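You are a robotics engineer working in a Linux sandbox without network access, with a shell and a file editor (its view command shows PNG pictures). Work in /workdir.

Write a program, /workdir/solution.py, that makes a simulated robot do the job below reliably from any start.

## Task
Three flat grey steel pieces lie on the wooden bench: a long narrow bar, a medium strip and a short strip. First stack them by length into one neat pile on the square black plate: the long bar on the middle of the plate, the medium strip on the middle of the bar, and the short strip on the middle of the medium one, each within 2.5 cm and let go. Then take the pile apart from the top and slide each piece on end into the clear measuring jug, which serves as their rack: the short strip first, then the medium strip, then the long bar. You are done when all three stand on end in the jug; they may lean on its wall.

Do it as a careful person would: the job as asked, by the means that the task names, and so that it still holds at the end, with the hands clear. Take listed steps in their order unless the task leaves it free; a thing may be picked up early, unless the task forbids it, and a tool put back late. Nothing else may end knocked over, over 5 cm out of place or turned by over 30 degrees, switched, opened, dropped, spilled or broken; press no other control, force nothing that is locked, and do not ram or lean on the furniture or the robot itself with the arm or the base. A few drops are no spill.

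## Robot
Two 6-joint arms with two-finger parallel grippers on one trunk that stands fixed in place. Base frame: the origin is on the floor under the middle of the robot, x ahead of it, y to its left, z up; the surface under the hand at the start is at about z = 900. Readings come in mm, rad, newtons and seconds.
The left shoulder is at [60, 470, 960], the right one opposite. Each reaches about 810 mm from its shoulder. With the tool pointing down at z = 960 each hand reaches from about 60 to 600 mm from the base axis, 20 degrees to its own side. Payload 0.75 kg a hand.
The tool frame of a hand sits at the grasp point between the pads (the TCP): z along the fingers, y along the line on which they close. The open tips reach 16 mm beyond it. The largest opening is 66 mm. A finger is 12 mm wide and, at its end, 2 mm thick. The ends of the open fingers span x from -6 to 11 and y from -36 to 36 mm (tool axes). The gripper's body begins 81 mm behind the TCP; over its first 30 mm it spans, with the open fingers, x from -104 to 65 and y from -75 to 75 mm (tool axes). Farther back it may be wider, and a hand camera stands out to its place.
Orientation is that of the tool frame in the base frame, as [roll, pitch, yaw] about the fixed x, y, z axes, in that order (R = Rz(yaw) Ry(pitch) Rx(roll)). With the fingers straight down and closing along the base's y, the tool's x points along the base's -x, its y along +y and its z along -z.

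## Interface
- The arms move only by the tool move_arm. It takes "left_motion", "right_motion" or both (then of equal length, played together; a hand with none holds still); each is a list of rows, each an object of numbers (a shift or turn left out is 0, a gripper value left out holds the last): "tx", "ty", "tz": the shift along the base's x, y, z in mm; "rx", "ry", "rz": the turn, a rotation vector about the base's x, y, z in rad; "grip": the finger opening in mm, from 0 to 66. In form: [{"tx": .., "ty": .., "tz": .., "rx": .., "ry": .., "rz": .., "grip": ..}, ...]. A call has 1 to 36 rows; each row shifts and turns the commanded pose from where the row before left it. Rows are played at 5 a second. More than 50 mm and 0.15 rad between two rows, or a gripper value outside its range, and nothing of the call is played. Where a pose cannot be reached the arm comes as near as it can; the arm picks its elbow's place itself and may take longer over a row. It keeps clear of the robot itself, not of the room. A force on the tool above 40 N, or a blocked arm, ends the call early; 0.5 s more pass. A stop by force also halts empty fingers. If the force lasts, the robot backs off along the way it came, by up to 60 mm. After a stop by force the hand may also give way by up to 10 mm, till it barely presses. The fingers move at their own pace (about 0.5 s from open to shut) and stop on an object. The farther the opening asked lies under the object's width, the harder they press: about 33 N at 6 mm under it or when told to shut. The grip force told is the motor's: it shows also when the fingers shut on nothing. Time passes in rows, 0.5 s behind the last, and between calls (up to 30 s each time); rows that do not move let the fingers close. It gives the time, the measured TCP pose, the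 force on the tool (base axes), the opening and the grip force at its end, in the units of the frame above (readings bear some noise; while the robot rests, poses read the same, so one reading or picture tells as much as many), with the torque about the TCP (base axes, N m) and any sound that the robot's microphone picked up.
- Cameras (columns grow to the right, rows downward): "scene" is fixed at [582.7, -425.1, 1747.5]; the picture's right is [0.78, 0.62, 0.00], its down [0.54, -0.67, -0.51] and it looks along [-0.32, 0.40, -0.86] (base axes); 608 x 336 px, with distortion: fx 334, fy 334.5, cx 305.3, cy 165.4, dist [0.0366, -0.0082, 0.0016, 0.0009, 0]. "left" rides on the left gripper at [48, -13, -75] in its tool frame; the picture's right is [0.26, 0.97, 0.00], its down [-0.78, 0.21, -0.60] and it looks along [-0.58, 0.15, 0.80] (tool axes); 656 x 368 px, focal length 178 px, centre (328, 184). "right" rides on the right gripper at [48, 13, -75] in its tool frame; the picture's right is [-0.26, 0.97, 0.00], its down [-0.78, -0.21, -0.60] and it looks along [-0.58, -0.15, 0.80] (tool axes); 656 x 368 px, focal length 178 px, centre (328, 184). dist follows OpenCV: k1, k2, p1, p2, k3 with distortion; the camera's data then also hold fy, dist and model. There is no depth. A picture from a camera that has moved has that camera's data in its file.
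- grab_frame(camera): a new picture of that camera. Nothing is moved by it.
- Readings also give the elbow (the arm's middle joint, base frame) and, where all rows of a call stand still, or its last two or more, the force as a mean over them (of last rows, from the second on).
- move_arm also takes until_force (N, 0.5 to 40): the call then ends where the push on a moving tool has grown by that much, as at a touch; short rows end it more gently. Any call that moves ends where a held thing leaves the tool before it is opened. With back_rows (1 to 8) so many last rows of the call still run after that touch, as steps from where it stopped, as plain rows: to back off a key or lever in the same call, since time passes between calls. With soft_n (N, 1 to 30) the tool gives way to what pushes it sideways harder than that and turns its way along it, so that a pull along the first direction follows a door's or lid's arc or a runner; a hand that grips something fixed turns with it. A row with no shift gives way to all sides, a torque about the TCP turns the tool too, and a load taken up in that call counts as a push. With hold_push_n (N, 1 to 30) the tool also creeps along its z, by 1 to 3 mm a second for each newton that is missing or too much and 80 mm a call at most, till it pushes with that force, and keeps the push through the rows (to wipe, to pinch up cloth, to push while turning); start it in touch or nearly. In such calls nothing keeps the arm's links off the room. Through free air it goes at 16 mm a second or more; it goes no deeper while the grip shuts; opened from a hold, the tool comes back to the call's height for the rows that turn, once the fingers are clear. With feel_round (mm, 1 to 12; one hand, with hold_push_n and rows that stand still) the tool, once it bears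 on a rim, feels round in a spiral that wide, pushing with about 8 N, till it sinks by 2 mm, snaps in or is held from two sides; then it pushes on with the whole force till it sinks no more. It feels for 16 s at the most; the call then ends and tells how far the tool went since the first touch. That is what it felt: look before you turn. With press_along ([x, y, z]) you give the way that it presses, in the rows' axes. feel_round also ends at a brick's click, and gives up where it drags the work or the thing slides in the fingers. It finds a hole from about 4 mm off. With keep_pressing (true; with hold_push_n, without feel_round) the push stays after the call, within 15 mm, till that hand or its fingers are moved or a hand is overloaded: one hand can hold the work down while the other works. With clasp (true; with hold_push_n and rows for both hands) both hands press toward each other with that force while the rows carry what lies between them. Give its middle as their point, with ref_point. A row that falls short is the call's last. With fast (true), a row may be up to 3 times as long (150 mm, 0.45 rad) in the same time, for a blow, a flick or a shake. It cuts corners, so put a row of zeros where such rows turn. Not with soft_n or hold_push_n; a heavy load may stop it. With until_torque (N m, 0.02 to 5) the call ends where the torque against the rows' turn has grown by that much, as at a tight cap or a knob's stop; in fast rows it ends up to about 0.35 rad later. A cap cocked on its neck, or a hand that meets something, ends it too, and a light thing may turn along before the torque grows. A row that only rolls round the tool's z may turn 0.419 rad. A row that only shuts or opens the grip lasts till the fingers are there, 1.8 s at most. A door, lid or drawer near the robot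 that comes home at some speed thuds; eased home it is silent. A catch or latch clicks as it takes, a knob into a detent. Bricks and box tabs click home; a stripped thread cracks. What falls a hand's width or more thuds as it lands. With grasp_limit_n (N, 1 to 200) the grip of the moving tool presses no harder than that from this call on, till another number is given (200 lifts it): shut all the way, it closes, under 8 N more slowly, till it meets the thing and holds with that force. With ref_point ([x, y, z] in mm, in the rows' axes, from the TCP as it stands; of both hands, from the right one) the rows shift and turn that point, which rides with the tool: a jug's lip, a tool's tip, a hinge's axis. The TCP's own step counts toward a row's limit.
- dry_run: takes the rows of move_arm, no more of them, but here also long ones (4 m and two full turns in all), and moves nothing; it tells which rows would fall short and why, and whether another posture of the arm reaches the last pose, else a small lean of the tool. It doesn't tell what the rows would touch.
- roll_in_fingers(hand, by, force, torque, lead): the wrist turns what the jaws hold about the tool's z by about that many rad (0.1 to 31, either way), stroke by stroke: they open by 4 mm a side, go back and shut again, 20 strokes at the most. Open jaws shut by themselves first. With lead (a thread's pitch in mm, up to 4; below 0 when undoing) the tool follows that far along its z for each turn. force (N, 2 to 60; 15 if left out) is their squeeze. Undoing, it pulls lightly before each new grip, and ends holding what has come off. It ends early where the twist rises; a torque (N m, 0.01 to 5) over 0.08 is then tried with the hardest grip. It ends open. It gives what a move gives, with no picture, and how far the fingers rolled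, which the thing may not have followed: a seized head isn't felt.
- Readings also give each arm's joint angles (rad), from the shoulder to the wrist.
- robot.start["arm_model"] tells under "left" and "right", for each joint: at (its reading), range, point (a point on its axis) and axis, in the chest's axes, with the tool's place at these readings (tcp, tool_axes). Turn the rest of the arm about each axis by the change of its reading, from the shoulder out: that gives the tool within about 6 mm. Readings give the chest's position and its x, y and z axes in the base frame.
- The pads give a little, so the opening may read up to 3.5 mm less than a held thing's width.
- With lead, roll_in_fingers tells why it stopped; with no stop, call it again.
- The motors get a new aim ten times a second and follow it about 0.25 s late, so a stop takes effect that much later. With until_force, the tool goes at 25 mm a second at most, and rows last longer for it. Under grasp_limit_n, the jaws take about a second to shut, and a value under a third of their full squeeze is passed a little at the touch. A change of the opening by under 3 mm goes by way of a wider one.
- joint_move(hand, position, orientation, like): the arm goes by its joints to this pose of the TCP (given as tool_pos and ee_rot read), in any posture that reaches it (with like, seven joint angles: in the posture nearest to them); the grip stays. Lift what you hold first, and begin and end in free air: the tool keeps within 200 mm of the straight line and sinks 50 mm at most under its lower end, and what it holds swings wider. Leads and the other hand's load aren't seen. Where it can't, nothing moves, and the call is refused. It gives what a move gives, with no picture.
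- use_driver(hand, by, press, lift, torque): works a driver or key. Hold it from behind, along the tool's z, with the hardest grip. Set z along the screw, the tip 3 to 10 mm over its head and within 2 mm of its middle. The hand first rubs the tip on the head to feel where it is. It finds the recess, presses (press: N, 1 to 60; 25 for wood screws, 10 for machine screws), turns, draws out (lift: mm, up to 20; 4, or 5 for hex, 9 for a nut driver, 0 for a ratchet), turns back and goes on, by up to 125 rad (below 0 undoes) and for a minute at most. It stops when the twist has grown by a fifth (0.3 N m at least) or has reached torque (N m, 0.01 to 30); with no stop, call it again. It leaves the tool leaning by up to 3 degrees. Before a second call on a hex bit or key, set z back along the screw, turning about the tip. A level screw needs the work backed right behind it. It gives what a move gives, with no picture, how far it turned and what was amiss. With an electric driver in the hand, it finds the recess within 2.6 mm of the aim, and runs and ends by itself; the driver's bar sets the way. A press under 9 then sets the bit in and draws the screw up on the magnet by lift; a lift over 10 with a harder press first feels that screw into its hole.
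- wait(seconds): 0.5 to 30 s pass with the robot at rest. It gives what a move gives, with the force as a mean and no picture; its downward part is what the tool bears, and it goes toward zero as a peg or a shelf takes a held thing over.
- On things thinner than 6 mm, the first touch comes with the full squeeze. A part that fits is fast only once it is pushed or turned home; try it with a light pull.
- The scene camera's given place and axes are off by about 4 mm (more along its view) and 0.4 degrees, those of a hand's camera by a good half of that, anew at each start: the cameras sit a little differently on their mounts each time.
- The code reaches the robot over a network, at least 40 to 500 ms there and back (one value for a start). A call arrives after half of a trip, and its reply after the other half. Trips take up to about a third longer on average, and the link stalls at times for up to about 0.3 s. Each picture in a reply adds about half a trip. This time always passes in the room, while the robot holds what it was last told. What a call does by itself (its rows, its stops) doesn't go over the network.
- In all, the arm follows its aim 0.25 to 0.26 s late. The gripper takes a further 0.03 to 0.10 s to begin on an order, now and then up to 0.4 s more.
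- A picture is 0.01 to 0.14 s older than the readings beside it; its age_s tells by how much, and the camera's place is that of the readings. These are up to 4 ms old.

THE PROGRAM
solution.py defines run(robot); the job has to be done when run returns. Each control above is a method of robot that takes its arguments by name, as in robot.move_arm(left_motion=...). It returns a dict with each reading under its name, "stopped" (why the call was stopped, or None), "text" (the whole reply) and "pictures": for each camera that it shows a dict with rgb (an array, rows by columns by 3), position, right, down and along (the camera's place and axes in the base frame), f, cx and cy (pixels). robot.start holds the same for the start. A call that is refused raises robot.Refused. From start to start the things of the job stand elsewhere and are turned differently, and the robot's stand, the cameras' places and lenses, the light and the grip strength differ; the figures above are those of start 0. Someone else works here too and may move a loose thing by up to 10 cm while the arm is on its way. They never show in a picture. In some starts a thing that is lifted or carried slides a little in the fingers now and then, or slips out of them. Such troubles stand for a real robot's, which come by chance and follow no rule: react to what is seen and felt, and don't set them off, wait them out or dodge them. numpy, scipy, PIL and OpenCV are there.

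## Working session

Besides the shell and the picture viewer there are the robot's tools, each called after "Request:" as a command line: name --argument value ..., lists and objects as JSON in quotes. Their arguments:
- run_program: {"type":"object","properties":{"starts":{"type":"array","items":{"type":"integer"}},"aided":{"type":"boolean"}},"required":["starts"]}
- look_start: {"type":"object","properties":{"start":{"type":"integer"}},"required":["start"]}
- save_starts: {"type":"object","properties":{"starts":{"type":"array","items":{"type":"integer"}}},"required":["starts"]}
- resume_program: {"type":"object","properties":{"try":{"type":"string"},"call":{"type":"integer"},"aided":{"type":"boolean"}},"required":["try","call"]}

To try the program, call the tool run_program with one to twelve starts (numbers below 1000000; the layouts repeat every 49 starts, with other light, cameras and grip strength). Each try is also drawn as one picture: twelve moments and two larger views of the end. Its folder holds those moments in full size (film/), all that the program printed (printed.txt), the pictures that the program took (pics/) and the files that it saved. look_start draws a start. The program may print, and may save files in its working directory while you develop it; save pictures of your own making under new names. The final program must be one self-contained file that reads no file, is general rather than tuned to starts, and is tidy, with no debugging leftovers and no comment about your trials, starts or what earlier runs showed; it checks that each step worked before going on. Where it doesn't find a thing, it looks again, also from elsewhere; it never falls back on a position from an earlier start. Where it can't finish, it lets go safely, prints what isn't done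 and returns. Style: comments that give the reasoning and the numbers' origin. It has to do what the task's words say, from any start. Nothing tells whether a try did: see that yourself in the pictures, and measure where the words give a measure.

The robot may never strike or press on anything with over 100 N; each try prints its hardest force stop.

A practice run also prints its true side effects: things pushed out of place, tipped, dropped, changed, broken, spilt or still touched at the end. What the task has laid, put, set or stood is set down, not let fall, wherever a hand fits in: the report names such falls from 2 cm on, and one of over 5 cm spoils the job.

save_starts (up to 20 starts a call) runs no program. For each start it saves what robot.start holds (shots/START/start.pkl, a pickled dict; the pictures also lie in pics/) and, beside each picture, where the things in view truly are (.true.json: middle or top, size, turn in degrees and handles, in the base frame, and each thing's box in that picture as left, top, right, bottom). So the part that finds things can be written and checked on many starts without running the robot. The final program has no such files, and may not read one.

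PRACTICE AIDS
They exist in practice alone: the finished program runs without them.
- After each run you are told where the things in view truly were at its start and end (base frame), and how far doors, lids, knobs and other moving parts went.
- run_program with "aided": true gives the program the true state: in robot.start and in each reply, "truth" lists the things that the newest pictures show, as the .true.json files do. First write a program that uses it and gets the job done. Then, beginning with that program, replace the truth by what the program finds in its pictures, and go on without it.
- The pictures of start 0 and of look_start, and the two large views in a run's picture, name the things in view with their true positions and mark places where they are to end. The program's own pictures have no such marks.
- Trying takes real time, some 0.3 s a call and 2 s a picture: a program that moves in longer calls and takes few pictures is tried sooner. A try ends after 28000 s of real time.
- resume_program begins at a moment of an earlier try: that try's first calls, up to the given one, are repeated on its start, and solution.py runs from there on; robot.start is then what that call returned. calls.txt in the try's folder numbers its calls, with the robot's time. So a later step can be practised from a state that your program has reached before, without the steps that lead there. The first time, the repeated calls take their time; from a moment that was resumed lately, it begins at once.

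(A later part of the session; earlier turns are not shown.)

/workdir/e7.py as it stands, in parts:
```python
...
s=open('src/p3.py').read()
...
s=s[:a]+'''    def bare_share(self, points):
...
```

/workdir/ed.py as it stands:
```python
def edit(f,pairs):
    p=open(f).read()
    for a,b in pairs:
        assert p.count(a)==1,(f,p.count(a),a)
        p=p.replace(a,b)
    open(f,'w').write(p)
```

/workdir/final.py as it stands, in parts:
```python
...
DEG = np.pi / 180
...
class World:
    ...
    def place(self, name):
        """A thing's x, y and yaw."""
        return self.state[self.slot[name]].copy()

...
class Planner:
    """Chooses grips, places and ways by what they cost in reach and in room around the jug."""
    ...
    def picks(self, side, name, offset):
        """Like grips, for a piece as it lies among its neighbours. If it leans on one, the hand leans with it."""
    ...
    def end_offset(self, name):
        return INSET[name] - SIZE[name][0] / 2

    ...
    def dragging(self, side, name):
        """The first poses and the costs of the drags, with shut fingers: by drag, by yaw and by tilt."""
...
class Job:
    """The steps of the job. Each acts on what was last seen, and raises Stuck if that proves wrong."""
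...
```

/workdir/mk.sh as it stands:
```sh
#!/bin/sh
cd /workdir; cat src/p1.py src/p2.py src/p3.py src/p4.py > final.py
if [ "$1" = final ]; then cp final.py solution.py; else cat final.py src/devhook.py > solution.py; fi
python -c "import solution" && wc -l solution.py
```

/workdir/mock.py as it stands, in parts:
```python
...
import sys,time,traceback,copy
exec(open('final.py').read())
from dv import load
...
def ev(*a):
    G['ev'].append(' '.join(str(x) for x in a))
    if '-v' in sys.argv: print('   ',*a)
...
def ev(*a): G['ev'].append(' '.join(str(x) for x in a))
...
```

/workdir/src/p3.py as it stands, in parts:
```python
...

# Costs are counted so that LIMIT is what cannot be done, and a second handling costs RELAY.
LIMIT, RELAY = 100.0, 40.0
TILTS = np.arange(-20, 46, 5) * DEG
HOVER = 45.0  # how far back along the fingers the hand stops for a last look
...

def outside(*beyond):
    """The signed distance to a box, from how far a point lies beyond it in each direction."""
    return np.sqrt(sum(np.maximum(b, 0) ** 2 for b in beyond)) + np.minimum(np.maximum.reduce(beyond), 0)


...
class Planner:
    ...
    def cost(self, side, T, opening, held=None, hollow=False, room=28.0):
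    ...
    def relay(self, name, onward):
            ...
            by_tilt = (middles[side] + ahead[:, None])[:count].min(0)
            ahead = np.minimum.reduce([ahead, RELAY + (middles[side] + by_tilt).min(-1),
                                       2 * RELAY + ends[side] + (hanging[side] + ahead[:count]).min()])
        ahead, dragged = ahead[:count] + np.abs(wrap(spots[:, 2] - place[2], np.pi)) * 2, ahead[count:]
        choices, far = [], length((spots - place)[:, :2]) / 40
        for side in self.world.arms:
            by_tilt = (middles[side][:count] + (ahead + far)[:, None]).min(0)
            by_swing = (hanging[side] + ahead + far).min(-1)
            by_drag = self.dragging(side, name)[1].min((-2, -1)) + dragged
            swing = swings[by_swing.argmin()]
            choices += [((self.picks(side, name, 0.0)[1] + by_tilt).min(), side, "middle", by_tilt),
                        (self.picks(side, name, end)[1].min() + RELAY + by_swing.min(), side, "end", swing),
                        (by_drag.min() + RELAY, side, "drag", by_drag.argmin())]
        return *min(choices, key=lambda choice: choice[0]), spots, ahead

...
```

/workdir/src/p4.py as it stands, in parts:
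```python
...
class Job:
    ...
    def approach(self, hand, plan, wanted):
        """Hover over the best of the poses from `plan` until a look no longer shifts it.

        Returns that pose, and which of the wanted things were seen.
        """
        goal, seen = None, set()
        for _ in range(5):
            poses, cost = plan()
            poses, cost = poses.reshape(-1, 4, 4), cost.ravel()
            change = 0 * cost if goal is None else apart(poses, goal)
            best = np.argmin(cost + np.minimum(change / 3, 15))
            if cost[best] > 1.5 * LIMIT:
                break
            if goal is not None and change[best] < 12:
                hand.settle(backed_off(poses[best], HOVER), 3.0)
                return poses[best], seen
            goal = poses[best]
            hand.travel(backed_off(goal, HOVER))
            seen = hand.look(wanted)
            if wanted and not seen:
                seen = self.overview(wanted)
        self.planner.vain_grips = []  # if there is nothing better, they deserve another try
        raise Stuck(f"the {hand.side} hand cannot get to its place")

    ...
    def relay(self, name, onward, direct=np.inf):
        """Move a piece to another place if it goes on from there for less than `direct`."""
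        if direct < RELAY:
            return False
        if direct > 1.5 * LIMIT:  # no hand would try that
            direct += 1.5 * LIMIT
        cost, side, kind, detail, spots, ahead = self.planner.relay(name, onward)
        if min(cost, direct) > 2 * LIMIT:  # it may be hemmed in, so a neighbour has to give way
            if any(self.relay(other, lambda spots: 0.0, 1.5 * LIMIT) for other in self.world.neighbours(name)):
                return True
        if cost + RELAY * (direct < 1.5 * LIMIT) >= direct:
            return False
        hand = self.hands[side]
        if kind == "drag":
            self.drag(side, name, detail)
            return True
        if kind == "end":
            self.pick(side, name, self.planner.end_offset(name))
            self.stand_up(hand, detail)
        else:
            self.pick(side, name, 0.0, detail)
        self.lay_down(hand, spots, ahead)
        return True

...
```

```bash
cd /workdir && export OMP_NUM_THREADS=1 && python mock.py 6 6 5 -n -w -j -v | cut -c1-200; cp final.py /tmp/final_new.py; cat bak/c13c/p[1-4].py > final.py; python mock.py 6 6 5 -n -w -j -v | cut -c1-200; cp /tmp/final_new.py final.py
```

```text
6 FAIL picks 2 calls 71 room 50  strain 0  10s drag the left hand cannot get to its place. the left hand cannot get to its place.
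      pick r lon mid [ 335. -123.  180.] 0
      pick l lon mid [340. -40. -30.] 6
      JUMBLE long bar [490.4  93.9  -7.6] side 56 [906.  -0.  -0.]
      PRINT Trying again: the long bar has slipped out of the fingers.
      drag left long bar 17
      PRINT Trying again: the left hand cannot get to its place.
      drag left long bar 17
      PRINT Trying again: the left hand cannot get to its place.
      drag left long bar 17
      PRINT Trying again: the left hand cannot get to its place.
      drag left long bar 17
      PRINT Trying again: the left hand cannot get to its place.
      drag left long bar 17
      PRINT Trying again: the left hand cannot get to its place.
      drag left long bar 17
      PRINT Given up: the left hand cannot get to its place. Not done: building the pile, standing the short strip in the jug, standing the medium strip in the jug, standing the long bar in the jug.
6 FAIL picks 2 calls 71 room 50  strain 0  10s drag the left hand cannot get to its place. the left hand cannot get to its place.
      pick r lon mid [ 335. -123.  180.] 0
      pick l lon mid [340. -40. -30.] 6
      JUMBLE long bar [490.4  93.9  -7.6] side 56 [906.  -0.  -0.]
      PRINT Trying again: the long bar has slipped out of the fingers.
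      drag left long bar 17
      PRINT Trying again: the left hand cannot get to its place.
      drag left long bar 17
      PRINT Trying again: the left hand cannot get to its place.
      drag left long bar 17
      PRINT Trying again: the left hand cannot get to its place.
      drag left long bar 17
      PRINT Trying again: the left hand cannot get to its place.
      drag left long bar 17
      PRINT Trying again: the left hand cannot get to its place.
      drag left long bar 17
      PRINT Given up: the left hand cannot get to its place. Not done: building the pile, standing the short strip in the jug, standing the medium strip in the jug, standing the long bar in the jug.
```

```bash
cd /workdir && export OMP_NUM_THREADS=1 && ./mk.sh && cmp final.py /tmp/final_new.py; cat > t73.py <<'EOF'
import sys
sys.argv=['mock.py','6','6','5','-n','-w','-j','-v']
src=open('mock.py').read()
head,main=src.split("if __name__=='__main__':")
exec(head)
_rl=Planner.relay
def rl(s,name,onward):
    r=_rl(s,name,onward);w=s.world
    ev('  relay?',name,'%.0f'%r[0],r[1],r[2],{n:w.place(n)*[1,1,1/DEG] for n in w.lying})
    for side in w.arms:
        ev('     ',side,'mid %.0f end %s'%(s.picks(side,name,0.)[1].min(),s.picks(side,name,s.end_offset(name))[1].min(-1)),'drag',s.dragging(side,name)[1].min((-2,-1)).round())
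    return r
Planner.relay=rl
exec("if 1:"+main)
EOF
python t73.py | cut -c1-420 | head -30
```

```text
2425 solution.py
6 FAIL picks 2 calls 71 room 50  strain 0  11s drag the left hand cannot get to its place. the left hand cannot get to its place.
        relay? long bar 41 right middle {'plate': array([483.,  38.,  -9.]), 'jug': array([420.5, 198. ,   0. ]), 'long bar': array([ 335., -123.,  180.]), 'medium strip': array([ 430., -230.,  180.]), 'short strip': array([407., 307., 180.])}
            left mid 2134 end [6931.2 2454.2] drag [  inf   inf   inf   inf   inf   inf 2309.   inf   inf 2333. 3519.   inf 2019. 2341. 2908. 1894. 1924.   inf 1894.   inf   inf   inf   inf   inf   inf   inf   inf 2672. 3427. 4510.   inf   inf   inf
  208. 1923. 2114.]
            right mid 0 end [9.1 0. ] drag [inf inf inf inf inf inf  4. inf inf  4. 68. inf  4.  8. 12.  4. 34. inf  4. inf inf inf inf inf inf inf inf  4.  8. 14. inf inf inf  4.  8. 12.]
      pick r lon mid [ 335. -123.  180.] 0
      pick l lon mid [340. -40. -30.] 6
      JUMBLE long bar [490.4  93.9  -7.6] side 56 [906.  -0.  -0.]
      PRINT Trying again: the long bar has slipped out of the fingers.
        relay? long bar 249 left drag {'plate': array([483.,  38.,  -9.]), 'jug': array([420.5, 198. ,   0. ]), 'medium strip': array([ 430., -230.,  180.]), 'short strip': array([407., 307., 180.]), 'long bar': array([490.4,  93.9,  -7.6])}
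            left mid 250 end [ 450.3 3440.7] drag [ 305.  490. 2086.   inf   inf   inf   inf   inf   inf   inf   inf   inf  435.  448.  452.  201.  196.  171.  271.  309.  509.  305. 1004. 2331.  180.  402.  452.  144.  141.   inf 1945. 2524. 3723.
  179.  490.  496.]
            right mid 2919 end [ 3316.7 11443.3] drag [3532. 4544. 5894.   inf   inf   inf   inf   inf   inf   inf   inf   inf 2814. 2818. 2822. 2814. 2818. 2822. 2814. 2818. 2822. 2814. 2818. 2822. 2480. 3039. 3857. 2135. 2139.   inf 5374. 6965. 8962.
 4151. 4155. 4159.]
      drag left long bar 17
      PRINT Trying again: the left hand cannot get to its place.
        relay? long bar 249 left drag {'plate': array([483.,  38.,  -9.]), 'jug': array([420.5, 198. ,   0. ]), 'medium strip': array([ 430., -230.,  180.]), 'short strip': array([407., 307., 180.]), 'long bar': array([490.4,  93.9,  -7.6])}
            left mid 250 end [ 450.3 3440.7] drag [ 305.  490. 2086.   inf   inf   inf   inf   inf   inf   inf   inf   inf  435.  448.  452.  201.  196.  171.  271.  309.  509.  305. 1004. 2331.  180.  402.  452.  144.  141.   inf 1945. 2524. 3723.
  179.  490.  496.]
            right mid 2919 end [ 3316.7 11443.3] drag [3532. 4544. 5894.   inf   inf   inf   inf   inf   inf   inf   inf   inf 2814. 2818. 2822. 2814. 2818. 2822. 2814. 2818. 2822. 2814. 2818. 2822. 2480. 3039. 3857. 2135. 2139.   inf 5374. 6965. 8962.
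 4151. 4155. 4159.]
      drag left long bar 17
      PRINT Trying again: the left hand cannot get to its place.
        relay? long bar 249 left drag {'plate': array([483.,  38.,  -9.]), 'jug': array([420.5, 198. ,   0. ]), 'medium strip': array([ 430., -230.,  180.]), 'short strip': array([407., 307., 180.]), 'long bar': array([490.4,  93.9,  -7.6])}
            left mid 250 end [ 450.3 3440.7] drag [ 305.  490. 2086.   inf   inf   inf   inf   inf   inf   inf   inf   inf  435.  448.  452.  201.  196.  171.  271.  309.  509.  305. 1004. 2331.  180.  402.  452.  144.  141.   inf 1945. 2524. 3723.
  179.  490.  496.]
            right mid 2919 end [ 3316.7 11443.3] drag [3532. 4544. 5894.   inf   inf   inf   inf   inf   inf   inf   inf   inf 2814. 2818. 2822. 2814. 2818. 2822. 2814. 2818. 2822. 2814. 2818. 2822. 2480. 3039. 3857. 2135. 2139.   inf 5374. 6965. 8962.
 4151. 4155. 4159.]
      drag left long bar 17
      PRINT Trying again: the left hand cannot get to its place.
```

```bash
cd /workdir && export OMP_NUM_THREADS=1 && grep -n "1.5 \* LIMIT" src/*.py && cat > e32.py <<'EOF'
from ed import edit
edit('src/p3.py',[
("""# Costs are counted so that LIMIT is what cannot be done, and a second handling costs RELAY.
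LIMIT, RELAY = 100.0, 40.0
""","""# Costs are counted so that LIMIT uses up a margin, and a second handling costs RELAY.
# Several costs may add up, but nothing is tried beyond UTMOST.
LIMIT, RELAY, UTMOST = 100.0, 40.0, 150.0
"""),
("""def outside(*beyond):
""","""def as_first(cost):
    \"\"\"The cost of a move that comes first: one that would not be tried ranks behind those that would.\"\"\"
    return cost + UTMOST * (cost > UTMOST)


def outside(*beyond):
"""),
("""            by_drag = self.dragging(side, name)[1].min((-2, -1)) + dragged
""","""            by_drag = as_first(self.dragging(side, name)[1].min((-2, -1))) + dragged
"""),
("""            choices += [((self.picks(side, name, 0.0)[1] + by_tilt).min(), side, "middle", by_tilt),
                        (self.picks(side, name, end)[1].min() + RELAY + by_swing.min(), side, "end", swing),
""","""            choices += [((as_first(self.picks(side, name, 0.0)[1]) + by_tilt).min(), side, "middle", by_tilt),
                        (as_first(self.picks(side, name, end)[1].min()) + RELAY + by_swing.min(), side, "end", swing),
"""),
])
edit('src/p4.py',[
("""            if cost[best] > 1.5 * LIMIT:
""","""            if cost[best] > UTMOST:
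"""),
("""        if direct > 1.5 * LIMIT:  # no hand would try that
            direct += 1.5 * LIMIT
""",""),
("""        if min(cost, direct) > 2 * LIMIT:""","""        if min(cost, as_first(direct)) > 2 * LIMIT:"""),
("""lambda spots: 0.0, 1.5 * LIMIT)""","""lambda spots: 0.0, UTMOST)"""),
("""        if cost + RELAY * (direct < 1.5 * LIMIT) >= direct:
""","""        if cost + RELAY * (direct < UTMOST) >= as_first(direct):
"""),
])
EOF
python e32.py && ./mk.sh && python mock.py 6 6 5 -n -w -j -v | cut -c1-200
```

```text
src/p4.py:345:            if cost[best] > 1.5 * LIMIT:
src/p4.py:554:        if direct > 1.5 * LIMIT:  # no hand would try that
src/p4.py:555:            direct += 1.5 * LIMIT
src/p4.py:558:            if any(self.relay(other, lambda spots: 0.0, 1.5 * LIMIT) for other in self.world.neighbours(name)):
src/p4.py:560:        if cost + RELAY * (direct < 1.5 * LIMIT) >= direct:
2429 solution.py
6 ok picks 10 calls 259 room -3 relay z934 w3 t20 strain 15  16s drag
      pick r lon mid [ 335. -123.  180.] 0
      pick l lon mid [340. -40. -30.] 6
      JUMBLE long bar [490.4  93.9  -7.6] side 56 [906.  -0.  -0.]
      PRINT Trying again: the long bar has slipped out of the fingers.
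      drag left long bar 28
      pick l lon end [411.1 104.4  -7.6] 23
      pick l lon mid [368. 380.   0.] 0
      pick r med mid [ 430. -230.  180.] 0
      pick l med mid [340. -70. 120.] 9
      JUMBLE medium strip [431.   27.7   5.3] side -10 [916.   0.   0.]
      PRINT Trying again: the medium strip has slipped out of the fingers.
      pick l med mid [431.   27.7   5.3] 10
      pick l sho mid [407. 307. 180.] 63
      JUMBLE short strip [488.2   7.4  -3.1] side -31 [920.8  -1.8  32.6]
      PRINT Trying again: the short strip has slipped out of the fingers.
      pick r sho end [488.2   7.4  -3.1] 30
      pick l sho mid [340. -70. -30.] 6
      PRINT Done: the pile was built, and all three pieces stand in the jug.
```

```bash
cd /workdir && export OMP_NUM_THREADS=1 && mkdir -p bak/c14a && cp src/*.py bak/c14a/ && (timeout 560 python mock.py 0 48 7 -n -w -j > o1.txt 2>&1 &  timeout 560 python mock.py 0 48 8 -w > o2.txt 2>&1; wait); cut -c1-200 o1.txt; echo; cut -c1-200 o2.txt
```

```text
0 ok picks 7 calls 181 room -3 relay/lay_down z1002 w50 t45 strain 15  10s drag
5 ok picks 6 calls 155 room -1 pick/back_off/slide/follow z929 w30 t25 strain 11  10s drag
17 FAIL picks 1 calls 50 room 55  strain 0  19s drag the right hand cannot get to its place. the right hand cannot get to its place.
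      JUMBLE long bar [ 652.  -103.    81.3] side -31 [906.  -0.   0.]
      drag right long bar 28
      PRINT Given up: the right hand cannot get to its place. Not done: building the pile, standing the short strip in the jug, standing the medium strip in the jug, standing the long bar in the jug.
30 ok picks 10 calls 270 room -16 pick/back_off/slide/follow z946 w30 t40 strain 34  24s drag
37 FAIL picks 38 calls 738 room 15  strain 51  77s drag much keeps going wrong. Not done: building the pile, standing the short strip in the jug, standing the medium strip in the jug, standing the lon
      JUMBLE short strip [500.3 -59.5 -22.9] side 55 [906.   0.   0.]
      pick r med mid [441. -89. -30.] 7
      PRINT Given up: too much keeps going wrong. Not done: building the pile, standing the short strip in the jug, standing the medium strip in the jug, standing the long bar in the jug.

0 FAIL picks 40 calls 606 room 26  strain 0  98s  much keeps going wrong. Not done: building the pile, standing the short strip in the jug, standing the medium strip in the jug, standing the long bar 
      pick l sho mid [ 340.  200. -120.] 7
      pick l sho mid [ 340.  200. -120.] 7
      pick l sho mid [ 340.  200. -120.] 7
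      pick l sho mid [ 340.  200. -120.] 7
      pick l sho mid [ 340.  200. -120.] 7
      pick l sho mid [ 340.  200. -120.] 7
      pick l sho mid [ 340.  200. -120.] 7
      pick l sho mid [ 340.  200. -120.] 7
      pick l sho mid [ 340.  200. -120.] 7
      pick l sho mid [ 340.  200. -120.] 7
      pick l sho mid [ 340.  200. -120.] 7
      pick l sho mid [ 340.  200. -120.] 7
      pick l sho mid [ 340.  200. -120.] 7
      PRINT Given up: too much keeps going wrong. Not done: building the pile, standing the short strip in the jug, standing the medium strip in the jug, standing the long bar in the jug.
1 ok picks 7 calls 192 room 1  z1016 w50 t33 strain 17  7s 
2 ok picks 8 calls 210 room -0  z1037 w50 t47 strain 42  3s 
3 ok picks 9 calls 243 room 1  z1016 w50 t34 strain 9  5s 
4 ok picks 8 calls 208 room 2 slide_in/follow z1022 w56 t27 strain 2  5s 
5 ok picks 11 calls 288 room 3  strain 36  15s  the left hand cannot get to its place.
6 ok picks 8 calls 215 room 1  z1016 w50 t34 strain 27  10s 
7 ok picks 7 calls 190 room 0  z1016 w50 t34 strain 10  6s 
8 ok picks 10 calls 262 room -0  z1016 w50 t38 strain 71  13s 
9 ok picks 10 calls 275 room 1  z1017 w50 t28 strain 83  23s drag
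10 ok picks 8 calls 210 room 2 slide_in/follow z1022 w56 t27 strain 2  8s 
11 ok picks 9 calls 303 room -5  z1016 w50 t41 strain 52  12s 
12 ok picks 8 calls 304 room 0  z1016 w50 t34 strain 18  10s 
13 ok picks 12 calls 291 room 3  strain 19  22s drag the left hand cannot get to its place.
14 ok picks 7 calls 194 room -5  z1016 w50 t41 strain 79  9s 
15 FAIL picks 45 calls 746 room 2 inspect/travel/follow z1064 w66 t29 strain 25  66s  the left hand cannot get to its place. much keeps going wrong. Not done: standing the short strip in the jug, stan
      pick r sho mid [536. -40.  90.] 43
      pick r sho mid [536. -40.  90.] 43
      pick r sho mid [536. -40.  90.] 43
      pick r sho mid [536. -40.  90.] 43
      pick r sho mid [536. -40.  90.] 43
      pick r sho mid [536. -40.  90.] 43
      pick r sho mid [536. -40.  90.] 43
      pick r sho mid [536. -40.  90.] 43
      pick r sho mid [536. -40.  90.] 43
      pick r sho mid [536. -40.  90.] 43
      pick r sho mid [536. -40.  90.] 43
      pick r sho mid [536. -40.  90.] 43
      pick r sho mid [536. -40.  90.] 43
      PRINT Given up: too much keeps going wrong. Not done: standing the short strip in the jug, standing the medium strip in the jug, standing the long bar in the jug.
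16 ok picks 8 calls 211 room 1  z1016 w50 t34 strain 8  4s 
17 ok picks 10 calls 273 room -4  z1016 w50 t40 strain 48  21s 
18 ok picks 10 calls 261 room 3  strain 27  9s  the left hand cannot get to its place.
19 ok picks 6 calls 170 room -0  z1016 w50 t34 strain 5  3s 
20 ok picks 6 calls 169 room 1  z1016 w50 t34 strain 5  2s 
21 ok picks 6 calls 218 room -2  z1036 w50 t54 strain 16  5s 
22 ok picks 6 calls 173 room 1 slide_in/follow z1022 w56 t27 strain 8  4s 
23 ok picks 7 calls 191 room 1 slide_in/follow z1022 w56 t27 strain 57  6s 
24 ok picks 6 calls 172 room 1  z1016 w50 t34 strain 4  4s 
25 ok picks 6 calls 171 room 1  z1016 w50 t33 strain 13  3s 
26 ok picks 8 calls 222 room 1  z1016 w50 t34 strain 7  6s 
27 ok picks 8 calls 213 room -5  z1016 w50 t33 strain 13  10s 
28 ok picks 9 calls 229 room -4  z1016 w50 t41 strain 46  6s 
29 ok picks 11 calls 277 room 1 slide_in/follow z1022 w56 t27 strain 10  15s 
30 ok picks 9 calls 234 room 1 slide_in/follow z1022 w56 t27 strain 22  9s 
31 ok picks 6 calls 172 room 1 slide_in/follow z1022 w56 t27 strain 3  3s 
33 ok picks 6 calls 171 room 1  z1016 w50 t33 strain 4  3s 
34 ok picks 8 calls 206 room 1  z1016 w50 t34 strain 3  12s 
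35 ok picks 9 calls 238 room -0  z1016 w50 t34 strain 58  24s  the right hand cannot get to its place.
36 ok picks 7 calls 190 room -5  z1016 w50 t41 strain 78  6s 
37 ok picks 6 calls 169 room 0  z1016 w50 t34 strain 36  7s 
38 ok picks 9 calls 247 room 1  z1016 w50 t33 strain 12  13s 
39 ok picks 10 calls 256 room 0  z1017 w50 t34 strain 6  18s 
40 ok picks 6 calls 171 room 0  z1016 w50 t34 strain 6  6s 
41 ok picks 10 calls 253 room -6 slide_in/follow z1048 w56 t54 strain 53  17s 
```

Request:
run_program --starts '[445,472,473,474,475,476,477,478,479,480,481,482]' --aided true

```text
start 445: the program ran to its end; ended at 461 s after 413 calls; force stops 0; side effects: none; picture: runs/050_start445/film.png
truly, at the start (base frame, mm): sawn flat bar middle [374.0, -10.0, 905.0], turned -180.0 degrees; scaly cover plate middle [484.0, 143.0, 903.0], turned -172.0 degrees; long butt strip middle [503.0, -152.0, 904.0], turned -180.0 degrees; short butt strip middle [479.0, 472.0, 904.0], turned -180.0 degrees; water jug middle [343.0, 321.0, 972.0], turned 162.0 degrees
truly, at the end (base frame, mm): sawn flat bar middle [382.0, 304.0, 1001.0], turned -29.0 degrees; scaly cover plate middle [484.0, 143.0, 903.0], turned -172.0 degrees; long butt strip middle [377.0, 311.0, 971.0], turned 150.0 degrees; short butt strip middle [393.0, 299.0, 962.0], turned -30.0 degrees; water jug middle [354.0, 315.0, 972.0], turned 163.0 degrees; vice jaw middle [255.0, 820.0, 970.0], slid to -0.0 (shut 0.0, open 80.0); vice screw bar middle [180.0, 820.0, 946.0], turned to -0.0 degrees (shut 0.0, open 200.0)
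truly, parts that move: vice jaw slides from 0 (shut) to 80 (open) mm: -0 at the start, -0 to -0 on the way, -0 at the end; vice screw bar turns from 0 (shut) to 200 (open) degrees: -0 at the start, -0 to -0 on the way, -0 at the end; right fitting bench drawer slides from 0 (shut) to 415 (open) mm: 0 at the start, 0 to 0 on the way, 0 at the end
[459] Done: the pile was built, and all three pieces stand in the jug.
END ('lon', 121, 904.0, 15) ('med', 121, 904.0, 9) ('sho', 108, 904.0, 27)
calls 413 looks 44 cpu 13

start 472: the program ran to its end; ended at 513 s after 437 calls; force stops 1, the hardest at 40 N; side effects: none; picture: runs/050_start472/film.png
truly, at the start (base frame, mm): sawn flat bar middle [493.0, -184.0, 905.0], turned 180.0 degrees; scaly cover plate middle [415.0, -55.0, 903.0], turned 8.0 degrees; long butt strip middle [318.0, -248.0, 904.0], turned 180.0 degrees; short butt strip middle [408.0, 340.0, 904.0], turned 180.0 degrees; water jug middle [443.0, 190.0, 972.0], turned -64.0 degrees
truly, at the end (base frame, mm): sawn flat bar middle [457.0, 190.0, 1002.0], turned 144.0 degrees; scaly cover plate middle [415.0, -55.0, 903.0], turned 8.0 degrees; long butt strip middle [450.0, 194.0, 971.0], turned 143.0 degrees; short butt strip middle [467.0, 182.0, 963.0], turned -37.0 degrees
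truly, parts that move: vice jaw slides from 0 (shut) to 80 (open) mm: -0 at the start, -0 to -0 on the way, -0 at the end; right fitting bench drawer slides from 0 (shut) to 415 (open) mm: 0 at the start, 0 to 0 on the way, 0 at the end; vice screw bar turns from 0 (shut) to 200 (open) degrees: -0 at the start, -0 to -0 on the way, -0 at the end
[511] Done: the pile was built, and all three pieces stand in the jug.
END ('lon', 120, 904.0, 14) ('med', 120, 904.0, 6) ('sho', 106, 904.0, 27)
calls 437 looks 44 cpu 11

start 473: the program ran to its end; ended at 771 s after 696 calls; force stops 0; side effects: none; picture: runs/050_start473/film.png
truly, at the start (base frame, mm): sawn flat bar middle [511.0, -278.0, 905.0], turned 180.0 degrees; scaly cover plate middle [525.0, -123.0, 903.0], turned 27.0 degrees; long butt strip middle [495.0, -432.0, 904.0], turned 180.0 degrees; short butt strip middle [473.0, 171.0, 904.0], turned 180.0 degrees; water jug middle [495.0, 60.0, 972.0], turned 0.0 degrees
truly, at the end (base frame, mm): sawn flat bar middle [496.0, 44.0, 1003.0], turned 136.0 degrees; scaly cover plate middle [525.0, -123.0, 903.0], turned 27.0 degrees; long butt strip middle [499.0, 41.0, 975.0], turned -44.0 degrees; short butt strip middle [510.0, 29.0, 964.0], turned 136.0 degrees
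truly, parts that move: vice jaw slides from 0 (shut) to 80 (open) mm: -0 at the start, -0 to -0 on the way, -0 at the end; left fitting bench drawer slides from 0 (shut) to 415 (open) mm: 0 at the start, 0 to 0 on the way, 0 at the end; right fitting bench drawer slides from 0 (shut) to 415 (open) mm: 0 at the start, 0 to 0 on the way, 0 at the end; vice screw bar turns from 0 (shut) to 200 (open) degrees: -0 at the start, -0 to -0 on the way, -0 at the end
[260] Trying again: the short strip has slipped out of the fingers.
[307] Trying again: the short strip has slipped out of the fingers.
[649] Trying again: the long bar has slipped out of the fingers.
[769] Done: the pile was built, and all three pieces stand in the jug.
END ('lon', 119, 904.0, 11) ('med', 112, 904.0, 15) ('sho', 102, 904.0, 32)
calls 696 looks 77 cpu 32

start 474: the program ran to its end; ended at 469 s after 458 calls; force stops 1, the hardest at 51 N; side effects: none; picture: runs/050_start474/film.png
truly, at the start (base frame, mm): sawn flat bar middle [401.0, -116.0, 905.0], turned 180.0 degrees; scaly cover plate middle [373.0, 60.0, 903.0], turned 118.0 degrees; long butt strip middle [441.0, -171.0, 904.0], turned 180.0 degrees; short butt strip middle [301.0, 337.0, 904.0], turned 180.0 degrees; water jug middle [509.0, 243.0, 972.0], turned 10.0 degrees
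truly, at the end (base frame, mm): sawn flat bar middle [512.0, 228.0, 1002.0], turned 141.0 degrees; scaly cover plate middle [373.0, 60.0, 903.0], turned 118.0 degrees; long butt strip middle [505.0, 232.0, 971.0], turned 141.0 degrees; short butt strip middle [523.0, 220.0, 963.0], turned -39.0 degrees
truly, parts that move: vice jaw slides from 0 (shut) to 80 (open) mm: -0 at the start, -0 to -0 on the way, -0 at the end; right fitting bench drawer slides from 0 (shut) to 415 (open) mm: 0 at the start, 0 to 0 on the way, 0 at the end
[143] Trying again: the short strip has moved from between the fingers.
[467] Done: the pile was built, and all three pieces stand in the jug.
END ('lon', 120, 904.0, 14) ('med', 120, 904.0, 6) ('sho', 106, 904.0, 27)
calls 458 looks 49 cpu 13

start 475: the program ran to its end; ended at 480 s after 412 calls; force stops 0; side effects: none; picture: runs/050_start475/film.png
truly, at the start (base frame, mm): sawn flat bar middle [565.0, -152.0, 905.0], turned 180.0 degrees; scaly cover plate middle [471.0, -23.0, 903.0], turned -122.0 degrees; long butt strip middle [436.0, -250.0, 904.0], turned 180.0 degrees; short butt strip middle [365.0, 324.0, 904.0], turned 180.0 degrees; jug top [534.0, 229.0, 904.0], turned -98.0 degrees; water jug middle [532.0, 214.0, 972.0], turned -98.0 degrees; right fitting bench drawer middle [498.0, -179.0, 778.0], slid to 0.0 (shut 0.0, open 415.0)
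truly, at the end (base frame, mm): sawn flat bar middle [556.0, 215.0, 1002.0], turned 150.0 degrees; scaly cover plate middle [471.0, -23.0, 903.0], turned -122.0 degrees; long butt strip middle [549.0, 219.0, 971.0], turned 150.0 degrees; short butt strip middle [570.0, 208.0, 963.0], turned -30.0 degrees; vice jaw middle [305.0, 770.0, 970.0], slid to -0.0 (shut 0.0, open 80.0); vice screw bar middle [230.0, 770.0, 946.0], turned to -0.0 degrees (shut 0.0, open 200.0)
truly, parts that move: right fitting bench drawer slides from 0 (shut) to 415 (open) mm: 0 at the start, 0 to 0 on the way, 0 at the end; vice jaw slides from 0 (shut) to 80 (open) mm: -0 at the start, -0 to -0 on the way, -0 at the end; vice screw bar turns from 0 (shut) to 200 (open) degrees: -0 at the start, -0 to -0 on the way, -0 at the end; left fitting bench drawer slides from 0 (shut) to 415 (open) mm: 0 at the start, 0 to 0 on the way, 0 at the end
[478] Done: the pile was built, and all three pieces stand in the jug.
END ('lon', 120, 904.0, 14) ('med', 120, 904.0, 6) ('sho', 104, 904.0, 30)
calls 412 looks 44 cpu 15

start 476: the program ran to its end; ended at 579 s after 412 calls; force stops 0; side effects: none; picture: runs/050_start476/film.png
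truly, at the start (base frame, mm): sawn flat bar middle [393.0, -145.0, 905.0], turned -180.0 degrees; scaly cover plate middle [468.0, -28.0, 903.0], turned -13.0 degrees; long butt strip middle [553.0, -258.0, 904.0], turned -180.0 degrees; short butt strip middle [476.0, 374.0, 904.0], turned -180.0 degrees; water jug middle [505.0, 237.0, 972.0], turned 12.0 degrees; left fitting bench drawer middle [498.0, 329.0, 778.0], slid to 0.0 (shut 0.0, open 415.0)
truly, at the end (base frame, mm): sawn flat bar middle [503.0, 221.0, 1002.0], turned 153.0 degrees; scaly cover plate middle [468.0, -28.0, 903.0], turned -13.0 degrees; long butt strip middle [497.0, 224.0, 971.0], turned 152.0 degrees; short butt strip middle [518.0, 215.0, 963.0], turned -28.0 degrees; vice jaw middle [305.0, 620.0, 970.0], slid to -0.0 (shut 0.0, open 80.0); vice screw bar middle [230.0, 620.0, 946.0], turned to -0.0 degrees (shut 0.0, open 200.0); water jug middle [505.0, 233.0, 972.0], turned 16.0 degrees
truly, parts that move: left fitting bench drawer slides from 0 (shut) to 415 (open) mm: 0 at the start, 0 to 0 on the way, 0 at the end; vice jaw slides from 0 (shut) to 80 (open) mm: -0 at the start, -0 to -0 on the way, -0 at the end; vice screw bar turns from 0 (shut) to 200 (open) degrees: -0 at the start, -0 to -0 on the way, -0 at the end; right fitting bench drawer slides from 0 (shut) to 415 (open) mm: 0 at the start, 0 to 0 on the way, 0 at the end
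[576] Done: the pile was built, and all three pieces stand in the jug.
END ('lon', 120, 904.0, 14) ('med', 120, 904.0, 7) ('sho', 104, 904.0, 30)
calls 412 looks 45 cpu 13

start 477: the program ran to its end; ended at 485 s after 424 calls; force stops 0; side effects: none; picture: runs/050_start477/film.png
truly, at the start (base frame, mm): sawn flat bar middle [544.0, -322.0, 905.0], turned 180.0 degrees; scaly cover plate middle [403.0, -167.0, 903.0], turned 111.0 degrees; long butt strip middle [512.0, -389.0, 904.0], turned 180.0 degrees; short butt strip middle [381.0, 199.0, 904.0], turned 180.0 degrees; jug top [453.0, 16.0, 904.0], turned 19.0 degrees; water jug middle [467.0, 21.0, 972.0], turned 19.0 degrees; right fitting bench drawer middle [498.0, -179.0, 778.0], slid to 0.0 (shut 0.0, open 415.0)
truly, at the end (base frame, mm): sawn flat bar middle [468.0, 33.0, 1002.0], turned 63.0 degrees; scaly cover plate middle [403.0, -167.0, 903.0], turned 111.0 degrees; long butt strip middle [460.0, 29.0, 971.0], turned 64.0 degrees; short butt strip middle [470.0, 47.0, 963.0], turned 63.0 degrees; jug top [458.0, 21.0, 904.0], turned 19.0 degrees
truly, parts that move: right fitting bench drawer slides from 0 (shut) to 415 (open) mm: 0 at the start, 0 to 0 on the way, 0 at the end; left fitting bench drawer slides from 0 (shut) to 415 (open) mm: 0 at the start, 0 to 0 on the way, 0 at the end; vice jaw slides from 0 (shut) to 80 (open) mm: -0 at the start, -0 to -0 on the way, -0 at the end; vice screw bar turns from 0 (shut) to 200 (open) degrees: -0 at the start, -0 to -0 on the way, -0 at the end
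[483] Done: the pile was built, and all three pieces stand in the jug.
END ('lon', 120, 904.0, 15) ('med', 120, 904.0, 7) ('sho', 106, 904.0, 28)
calls 424 looks 45 cpu 15

start 478: the program ran to its end; ended at 405 s after 361 calls; force stops 0; side effects: none; picture: runs/050_start478/film.png
truly, at the start (base frame, mm): sawn flat bar middle [555.0, -193.0, 905.0], turned 180.0 degrees; scaly cover plate middle [441.0, -89.0, 903.0], turned -90.0 degrees; long butt strip middle [518.0, -383.0, 904.0], turned 180.0 degrees; short butt strip middle [409.0, 235.0, 904.0], turned 180.0 degrees; water jug middle [486.0, 86.0, 972.0], turned -176.0 degrees
truly, at the end (base frame, mm): sawn flat bar middle [519.0, 67.0, 1002.0], turned -40.0 degrees; scaly cover plate middle [441.0, -89.0, 903.0], turned -90.0 degrees; long butt strip middle [513.0, 71.0, 971.0], turned -37.0 degrees; short butt strip middle [533.0, 59.0, 963.0], turned -37.0 degrees
truly, parts that move: vice jaw slides from 0 (shut) to 80 (open) mm: -0 at the start, -0 to -0 on the way, -0 at the end
[403] Done: the pile was built, and all three pieces stand in the jug.
END ('lon', 120, 904.0, 14) ('med', 120, 904.0, 7) ('sho', 105, 904.0, 30)
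calls 361 looks 42 cpu 14

start 479: the program ran to its end; ended at 559 s after 465 calls; force stops 0; side effects: none; picture: runs/050_start479/film.png
truly, at the start (base frame, mm): sawn flat bar middle [437.0, -369.0, 905.0], turned 180.0 degrees; scaly cover plate middle [450.0, -218.0, 903.0], turned -151.0 degrees; long butt strip middle [370.0, -435.0, 904.0], turned 180.0 degrees; short butt strip middle [406.0, 189.0, 904.0], turned 180.0 degrees; jug top [366.0, 25.0, 904.0], turned 35.0 degrees; water jug middle [378.0, 33.0, 972.0], turned 35.0 degrees; vice jaw middle [305.0, 770.0, 970.0], slid to -0.0 (shut 0.0, open 80.0); vice screw bar middle [230.0, 770.0, 946.0], turned to -0.0 degrees (shut 0.0, open 200.0); safety goggles middle [810.0, 450.0, 937.0], turned -90.0 degrees
truly, at the end (base frame, mm): sawn flat bar middle [363.0, 49.0, 1004.0], turned 82.0 degrees; scaly cover plate middle [450.0, -218.0, 903.0], turned -151.0 degrees; long butt strip middle [365.0, 58.0, 976.0], turned 82.0 degrees; short butt strip middle [368.0, 67.0, 963.0], turned -98.0 degrees; jug top [363.0, 37.0, 904.0], turned 34.0 degrees; vice jaw middle [305.0, 770.0, 970.0], slid to -0.0 (shut 0.0, open 80.0); vice screw bar middle [230.0, 770.0, 946.0], turned to -0.0 degrees (shut 0.0, open 200.0)
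truly, parts that move: vice jaw slides from 0 (shut) to 80 (open) mm: -0 at the start, -0 to -0 on the way, -0 at the end; vice screw bar turns from 0 (shut) to 200 (open) degrees: -0 at the start, -0 to -0 on the way, -0 at the end; right fitting bench drawer slides from 0 (shut) to 415 (open) mm: 0 at the start, 0 to 0 on the way, 0 at the end
[56] Trying again: the long bar does not lie as it did.
[556] Done: the pile was built, and all three pieces stand in the jug.
END ('lon', 118, 904.0, 12) ('med', 109, 904.0, 21) ('sho', 104, 904.0, 30)
calls 465 looks 54 cpu 18

start 480: the program ran to its end; ended at 660 s after 574 calls; force stops 0; side effects: none; picture: runs/050_start480/film.png
truly, at the start (base frame, mm): sawn flat bar middle [503.0, -272.0, 905.0], turned 180.0 degrees; scaly cover plate middle [531.0, -42.0, 903.0], turned 109.0 degrees; long butt strip middle [548.0, -367.0, 904.0], turned 180.0 degrees; short butt strip middle [555.0, 303.0, 904.0], turned 180.0 degrees; water jug middle [535.0, 147.0, 972.0], turned 8.0 degrees
truly, at the end (base frame, mm): sawn flat bar middle [533.0, 137.0, 1002.0], turned 147.0 degrees; scaly cover plate middle [531.0, -42.0, 903.0], turned 109.0 degrees; long butt strip middle [527.0, 141.0, 971.0], turned 147.0 degrees; short butt strip middle [549.0, 126.0, 964.0], turned -33.0 degrees; vice jaw middle [255.0, 770.0, 970.0], slid to -0.0 (shut 0.0, open 80.0); vice screw bar middle [180.0, 770.0, 946.0], turned to -0.0 degrees (shut 0.0, open 200.0)
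truly, parts that move: vice jaw slides from 0 (shut) to 80 (open) mm: -0 at the start, -0 to -0 on the way, -0 at the end; vice screw bar turns from 0 (shut) to 200 (open) degrees: -0 at the start, -0 to -0 on the way, -0 at the end
[658] Done: the pile was built, and all three pieces stand in the jug.
END ('lon', 120, 904.0, 13) ('med', 120, 904.0, 6) ('sho', 101, 904.0, 33)
calls 574 looks 62 cpu 26

start 481: the program ran to its end; ended at 515 s after 432 calls; force stops 0; side effects: none; picture: runs/050_start481/film.png
truly, at the start (base frame, mm): sawn flat bar middle [446.0, -281.0, 905.0], turned -180.0 degrees; scaly cover plate middle [360.0, -147.0, 903.0], turned 12.0 degrees; long butt strip middle [424.0, -367.0, 904.0], turned -180.0 degrees; short butt strip middle [384.0, 250.0, 904.0], turned -180.0 degrees; jug top [443.0, 123.0, 904.0], turned -108.0 degrees; water jug middle [438.0, 109.0, 972.0], turned -108.0 degrees
truly, at the end (base frame, mm): sawn flat bar middle [463.0, 111.0, 1002.0], turned 167.0 degrees; scaly cover plate middle [360.0, -147.0, 903.0], turned 12.0 degrees; long butt strip middle [456.0, 113.0, 971.0], turned 166.0 degrees; short butt strip middle [480.0, 109.0, 963.0], turned -14.0 degrees
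truly, parts that move: vice jaw slides from 0 (shut) to 80 (open) mm: -0 at the start, -0 to -0 on the way, -0 at the end; vice screw bar turns from 0 (shut) to 200 (open) degrees: -0 at the start, -0 to -0 on the way, -0 at the end
[369] Trying again: the long bar has slipped out of the fingers.
[513] Done: the pile was built, and all three pieces stand in the jug.
END ('lon', 119, 904.0, 15) ('med', 119, 904.0, 8) ('sho', 102, 904.0, 32)
calls 432 looks 46 cpu 15

start 482: the program ran to its end; ended at 910 s after 730 calls; force stops 3, the hardest at 40 N; side effects: none; picture: runs/050_start482/film.png
truly, at the start (base frame, mm): sawn flat bar middle [567.0, -322.0, 905.0], turned -180.0 degrees; scaly cover plate middle [555.0, -199.0, 903.0], turned -153.0 degrees; long butt strip middle [388.0, -398.0, 904.0], turned -180.0 degrees; short butt strip middle [515.0, 238.0, 904.0], turned -180.0 degrees; water jug middle [579.0, 52.0, 972.0], turned -33.0 degrees; right fitting bench drawer middle [498.0, -179.0, 778.0], slid to 0.0 (shut 0.0, open 415.0)
truly, at the end (base frame, mm): sawn flat bar middle [581.0, 48.0, 1002.0], turned 141.0 degrees; scaly cover plate middle [555.0, -199.0, 903.0], turned -153.0 degrees; long butt strip middle [583.0, 49.0, 974.0], turned 143.0 degrees
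truly, parts that move: right fitting bench drawer slides from 0 (shut) to 415 (open) mm: 0 at the start, 0 to 0 on the way, 0 at the end; left fitting bench drawer slides from 0 (shut) to 415 (open) mm: 0 at the start, 0 to 0 on the way, 0 at the end; vice jaw slides from 0 (shut) to 80 (open) mm: -0 at the start, -0 to -0 on the way, -0 at the end
[82] Trying again: the long bar does not lie as it did.
[506] Trying again: the medium strip has slipped out of the fingers.
[545] Trying again: the medium strip has slipped out of the fingers.
[716] Trying again: the jug stands out of reach.
[776] Trying again: the long bar has slipped out of the fingers.
[812] Trying again: the long bar has slipped out of the fingers.
[908] Done: the pile was built, and all three pieces stand in the jug.
END ('lon', 120, 904.0, 13) ('med', 65, 904.0, 14) ('sho', 113, 904.0, 20)
calls 730 looks 87 cpu 28
```

```bash
cd /workdir && export OMP_NUM_THREADS=1 && cat > t73.py <<'EOF'
import sys
src=open('mock.py').read()
if '-old' in sys.argv: src=src.replace("open('final.py').read()","''.join(open(f'bak/c13c/p{k}.py').read() for k in (1,2,3,4))")
head,main=src.split("if __name__=='__main__':")
exec(head)
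HANDLINGS=14
_rl=Planner.relay
def rl(s,name,onward):
    r=_rl(s,name,onward);w=s.world
    ev('  relay?',name,'%.0f'%r[0],r[1],r[2],'ahead min %.0f at'%r[5].min(),r[4][r[5].argmin()]*[1,1,1/DEG],*([{n[:3]:(w.place(n)*[1,1,1/DEG]).round().tolist() for n in w.lying}] if '-p' in sys.argv else []))
    return r
Planner.relay=rl
_jr=Job.relay
def jr(s,name,onward,direct=np.inf):
    if direct>=RELAY: ev('  direct',name,'%.0f'%direct)
    return _jr(s,name,onward,direct)
Job.relay=jr
exec("if 1:"+main.replace('60 if','200 if'))
EOF
(python t73.py 0 0 8 -w -v -p | cut -c1-300 | head -32 > o1.txt & python t73.py 0 0 8 -w -v -old | cut -c1-200 | head -36 > o2.txt; wait); cat o1.txt; echo; cat o2.txt
```

```text
0 FAIL picks 14 calls 242 room 26  strain 0  30s  much keeps going wrong. Not done: building the pile, standing the short strip in the jug, standing the medium strip in the jug, standing the long bar in the jug.
      MOVED jug [376.2  28.9  -2. ]
      pick r lon mid [ 341. -247.  180.] 0
      pick r med mid [ 469. -309.  180.] 0
      MOVED jug [413.2  97.6  -2.3]
        direct short strip 2405
        relay? short strip 465 left middle ahead min 49 at [536. -10.  60.] {'pla': [390.0, -137.0, 180.0], 'jug': [413.0, 98.0, -130.0], 'sho': [384.0, 268.0, 180.0], 'lon': [390.0, -137.0, 60.0], 'med': [390.0, -137.0, 60.0]}
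      pick l sho mid [384. 268. 180.] 0
        direct short strip 471
        relay? short strip 347 left middle ahead min 26 at [536. -40.  60.] {'pla': [390.0, -137.0, 180.0], 'jug': [413.0, 98.0, -130.0], 'lon': [390.0, -137.0, 60.0], 'med': [390.0, -137.0, 60.0], 'sho': [340.0, 200.0, -120.0]}
      pick l sho mid [ 340.  200. -120.] 7
        direct short strip 471
        relay? short strip 347 left middle ahead min 26 at [536. -40.  60.] {'pla': [390.0, -137.0, 180.0], 'jug': [413.0, 98.0, -130.0], 'lon': [390.0, -137.0, 60.0], 'med': [390.0, -137.0, 60.0], 'sho': [340.0, 200.0, -120.0]}
      pick l sho mid [ 340.  200. -120.] 7
        direct short strip 471
        relay? short strip 347 left middle ahead min 26 at [536. -40.  60.] {'pla': [390.0, -137.0, 180.0], 'jug': [413.0, 98.0, -130.0], 'lon': [390.0, -137.0, 60.0], 'med': [390.0, -137.0, 60.0], 'sho': [340.0, 200.0, -120.0]}
      pick l sho mid [ 340.  200. -120.] 7
        direct short strip 471
        relay? short strip 347 left middle ahead min 26 at [536. -40.  60.] {'pla': [390.0, -137.0, 180.0], 'jug': [413.0, 98.0, -130.0], 'lon': [390.0, -137.0, 60.0], 'med': [390.0, -137.0, 60.0], 'sho': [340.0, 200.0, -120.0]}
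      pick l sho mid [ 340.  200. -120.] 7
        direct short strip 471
        relay? short strip 347 left middle ahead min 26 at [536. -40.  60.] {'pla': [390.0, -137.0, 180.0], 'jug': [413.0, 98.0, -130.0], 'lon': [390.0, -137.0, 60.0], 'med': [390.0, -137.0, 60.0], 'sho': [340.0, 200.0, -120.0]}
      pick l sho mid [ 340.  200. -120.] 7
        direct short strip 471
        relay? short strip 347 left middle ahead min 26 at [536. -40.  60.] {'pla': [390.0, -137.0, 180.0], 'jug': [413.0, 98.0, -130.0], 'lon': [390.0, -137.0, 60.0], 'med': [390.0, -137.0, 60.0], 'sho': [340.0, 200.0, -120.0]}
      pick l sho mid [ 340.  200. -120.] 7
        direct short strip 471
        relay? short strip 347 left middle ahead min 26 at [536. -40.  60.] {'pla': [390.0, -137.0, 180.0], 'jug': [413.0, 98.0, -130.0], 'lon': [390.0, -137.0, 60.0], 'med': [390.0, -137.0, 60.0], 'sho': [340.0, 200.0, -120.0]}
      pick l sho mid [ 340.  200. -120.] 7
        direct short strip 471
        relay? short strip 347 left middle ahead min 26 at [536. -40.  60.] {'pla': [390.0, -137.0, 180.0], 'jug': [413.0, 98.0, -130.0], 'lon': [390.0, -137.0, 60.0], 'med': [390.0, -137.0, 60.0], 'sho': [340.0, 200.0, -120.0]}
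      pick l sho mid [ 340.  200. -120.] 7

0 FAIL picks 9 calls 97 room 30  strain 0  19s  the right hand cannot get to its place. the right hand cannot get to its place.
      MOVED jug [376.2  28.9  -2. ]
      pick r lon mid [ 341. -247.  180.] 0
      pick r med mid [ 469. -309.  180.] 0
      MOVED jug [413.2  97.6  -2.3]
        direct short strip 2405
        relay? short strip 465 left middle ahead min 49 at [536. -10.  60.]
      pick l sho mid [384. 268. 180.] 0
        direct short strip 471
        relay? short strip 301 right end ahead min 26 at [536. -40.  60.]
      pick r sho end [ 340.  200. -120.] 180
      PRINT Trying again: the right hand cannot get to its place.
        direct short strip 471
        relay? short strip 301 right end ahead min 26 at [536. -40.  60.]
      pick r sho end [ 340.  200. -120.] 180
      PRINT Trying again: the right hand cannot get to its place.
        direct short strip 471
        relay? short strip 301 right end ahead min 26 at [536. -40.  60.]
      pick r sho end [ 340.  200. -120.] 180
      PRINT Trying again: the right hand cannot get to its place.
        direct short strip 471
        relay? short strip 301 right end ahead min 26 at [536. -40.  60.]
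      pick r sho end [ 340.  200. -120.] 180
      PRINT Trying again: the right hand cannot get to its place.
        direct short strip 471
        relay? short strip 301 right end ahead min 26 at [536. -40.  60.]
      pick r sho end [ 340.  200. -120.] 180
      PRINT Trying again: the right hand cannot get to its place.
        direct short strip 471
        relay? short strip 301 right end ahead min 26 at [536. -40.  60.]
      pick r sho end [ 340.  200. -120.] 180
      PRINT Given up: the right hand cannot get to its place. Not done: building the pile, standing the short strip in the jug, standing the medium strip in the jug, standing the long bar in the jug.
```

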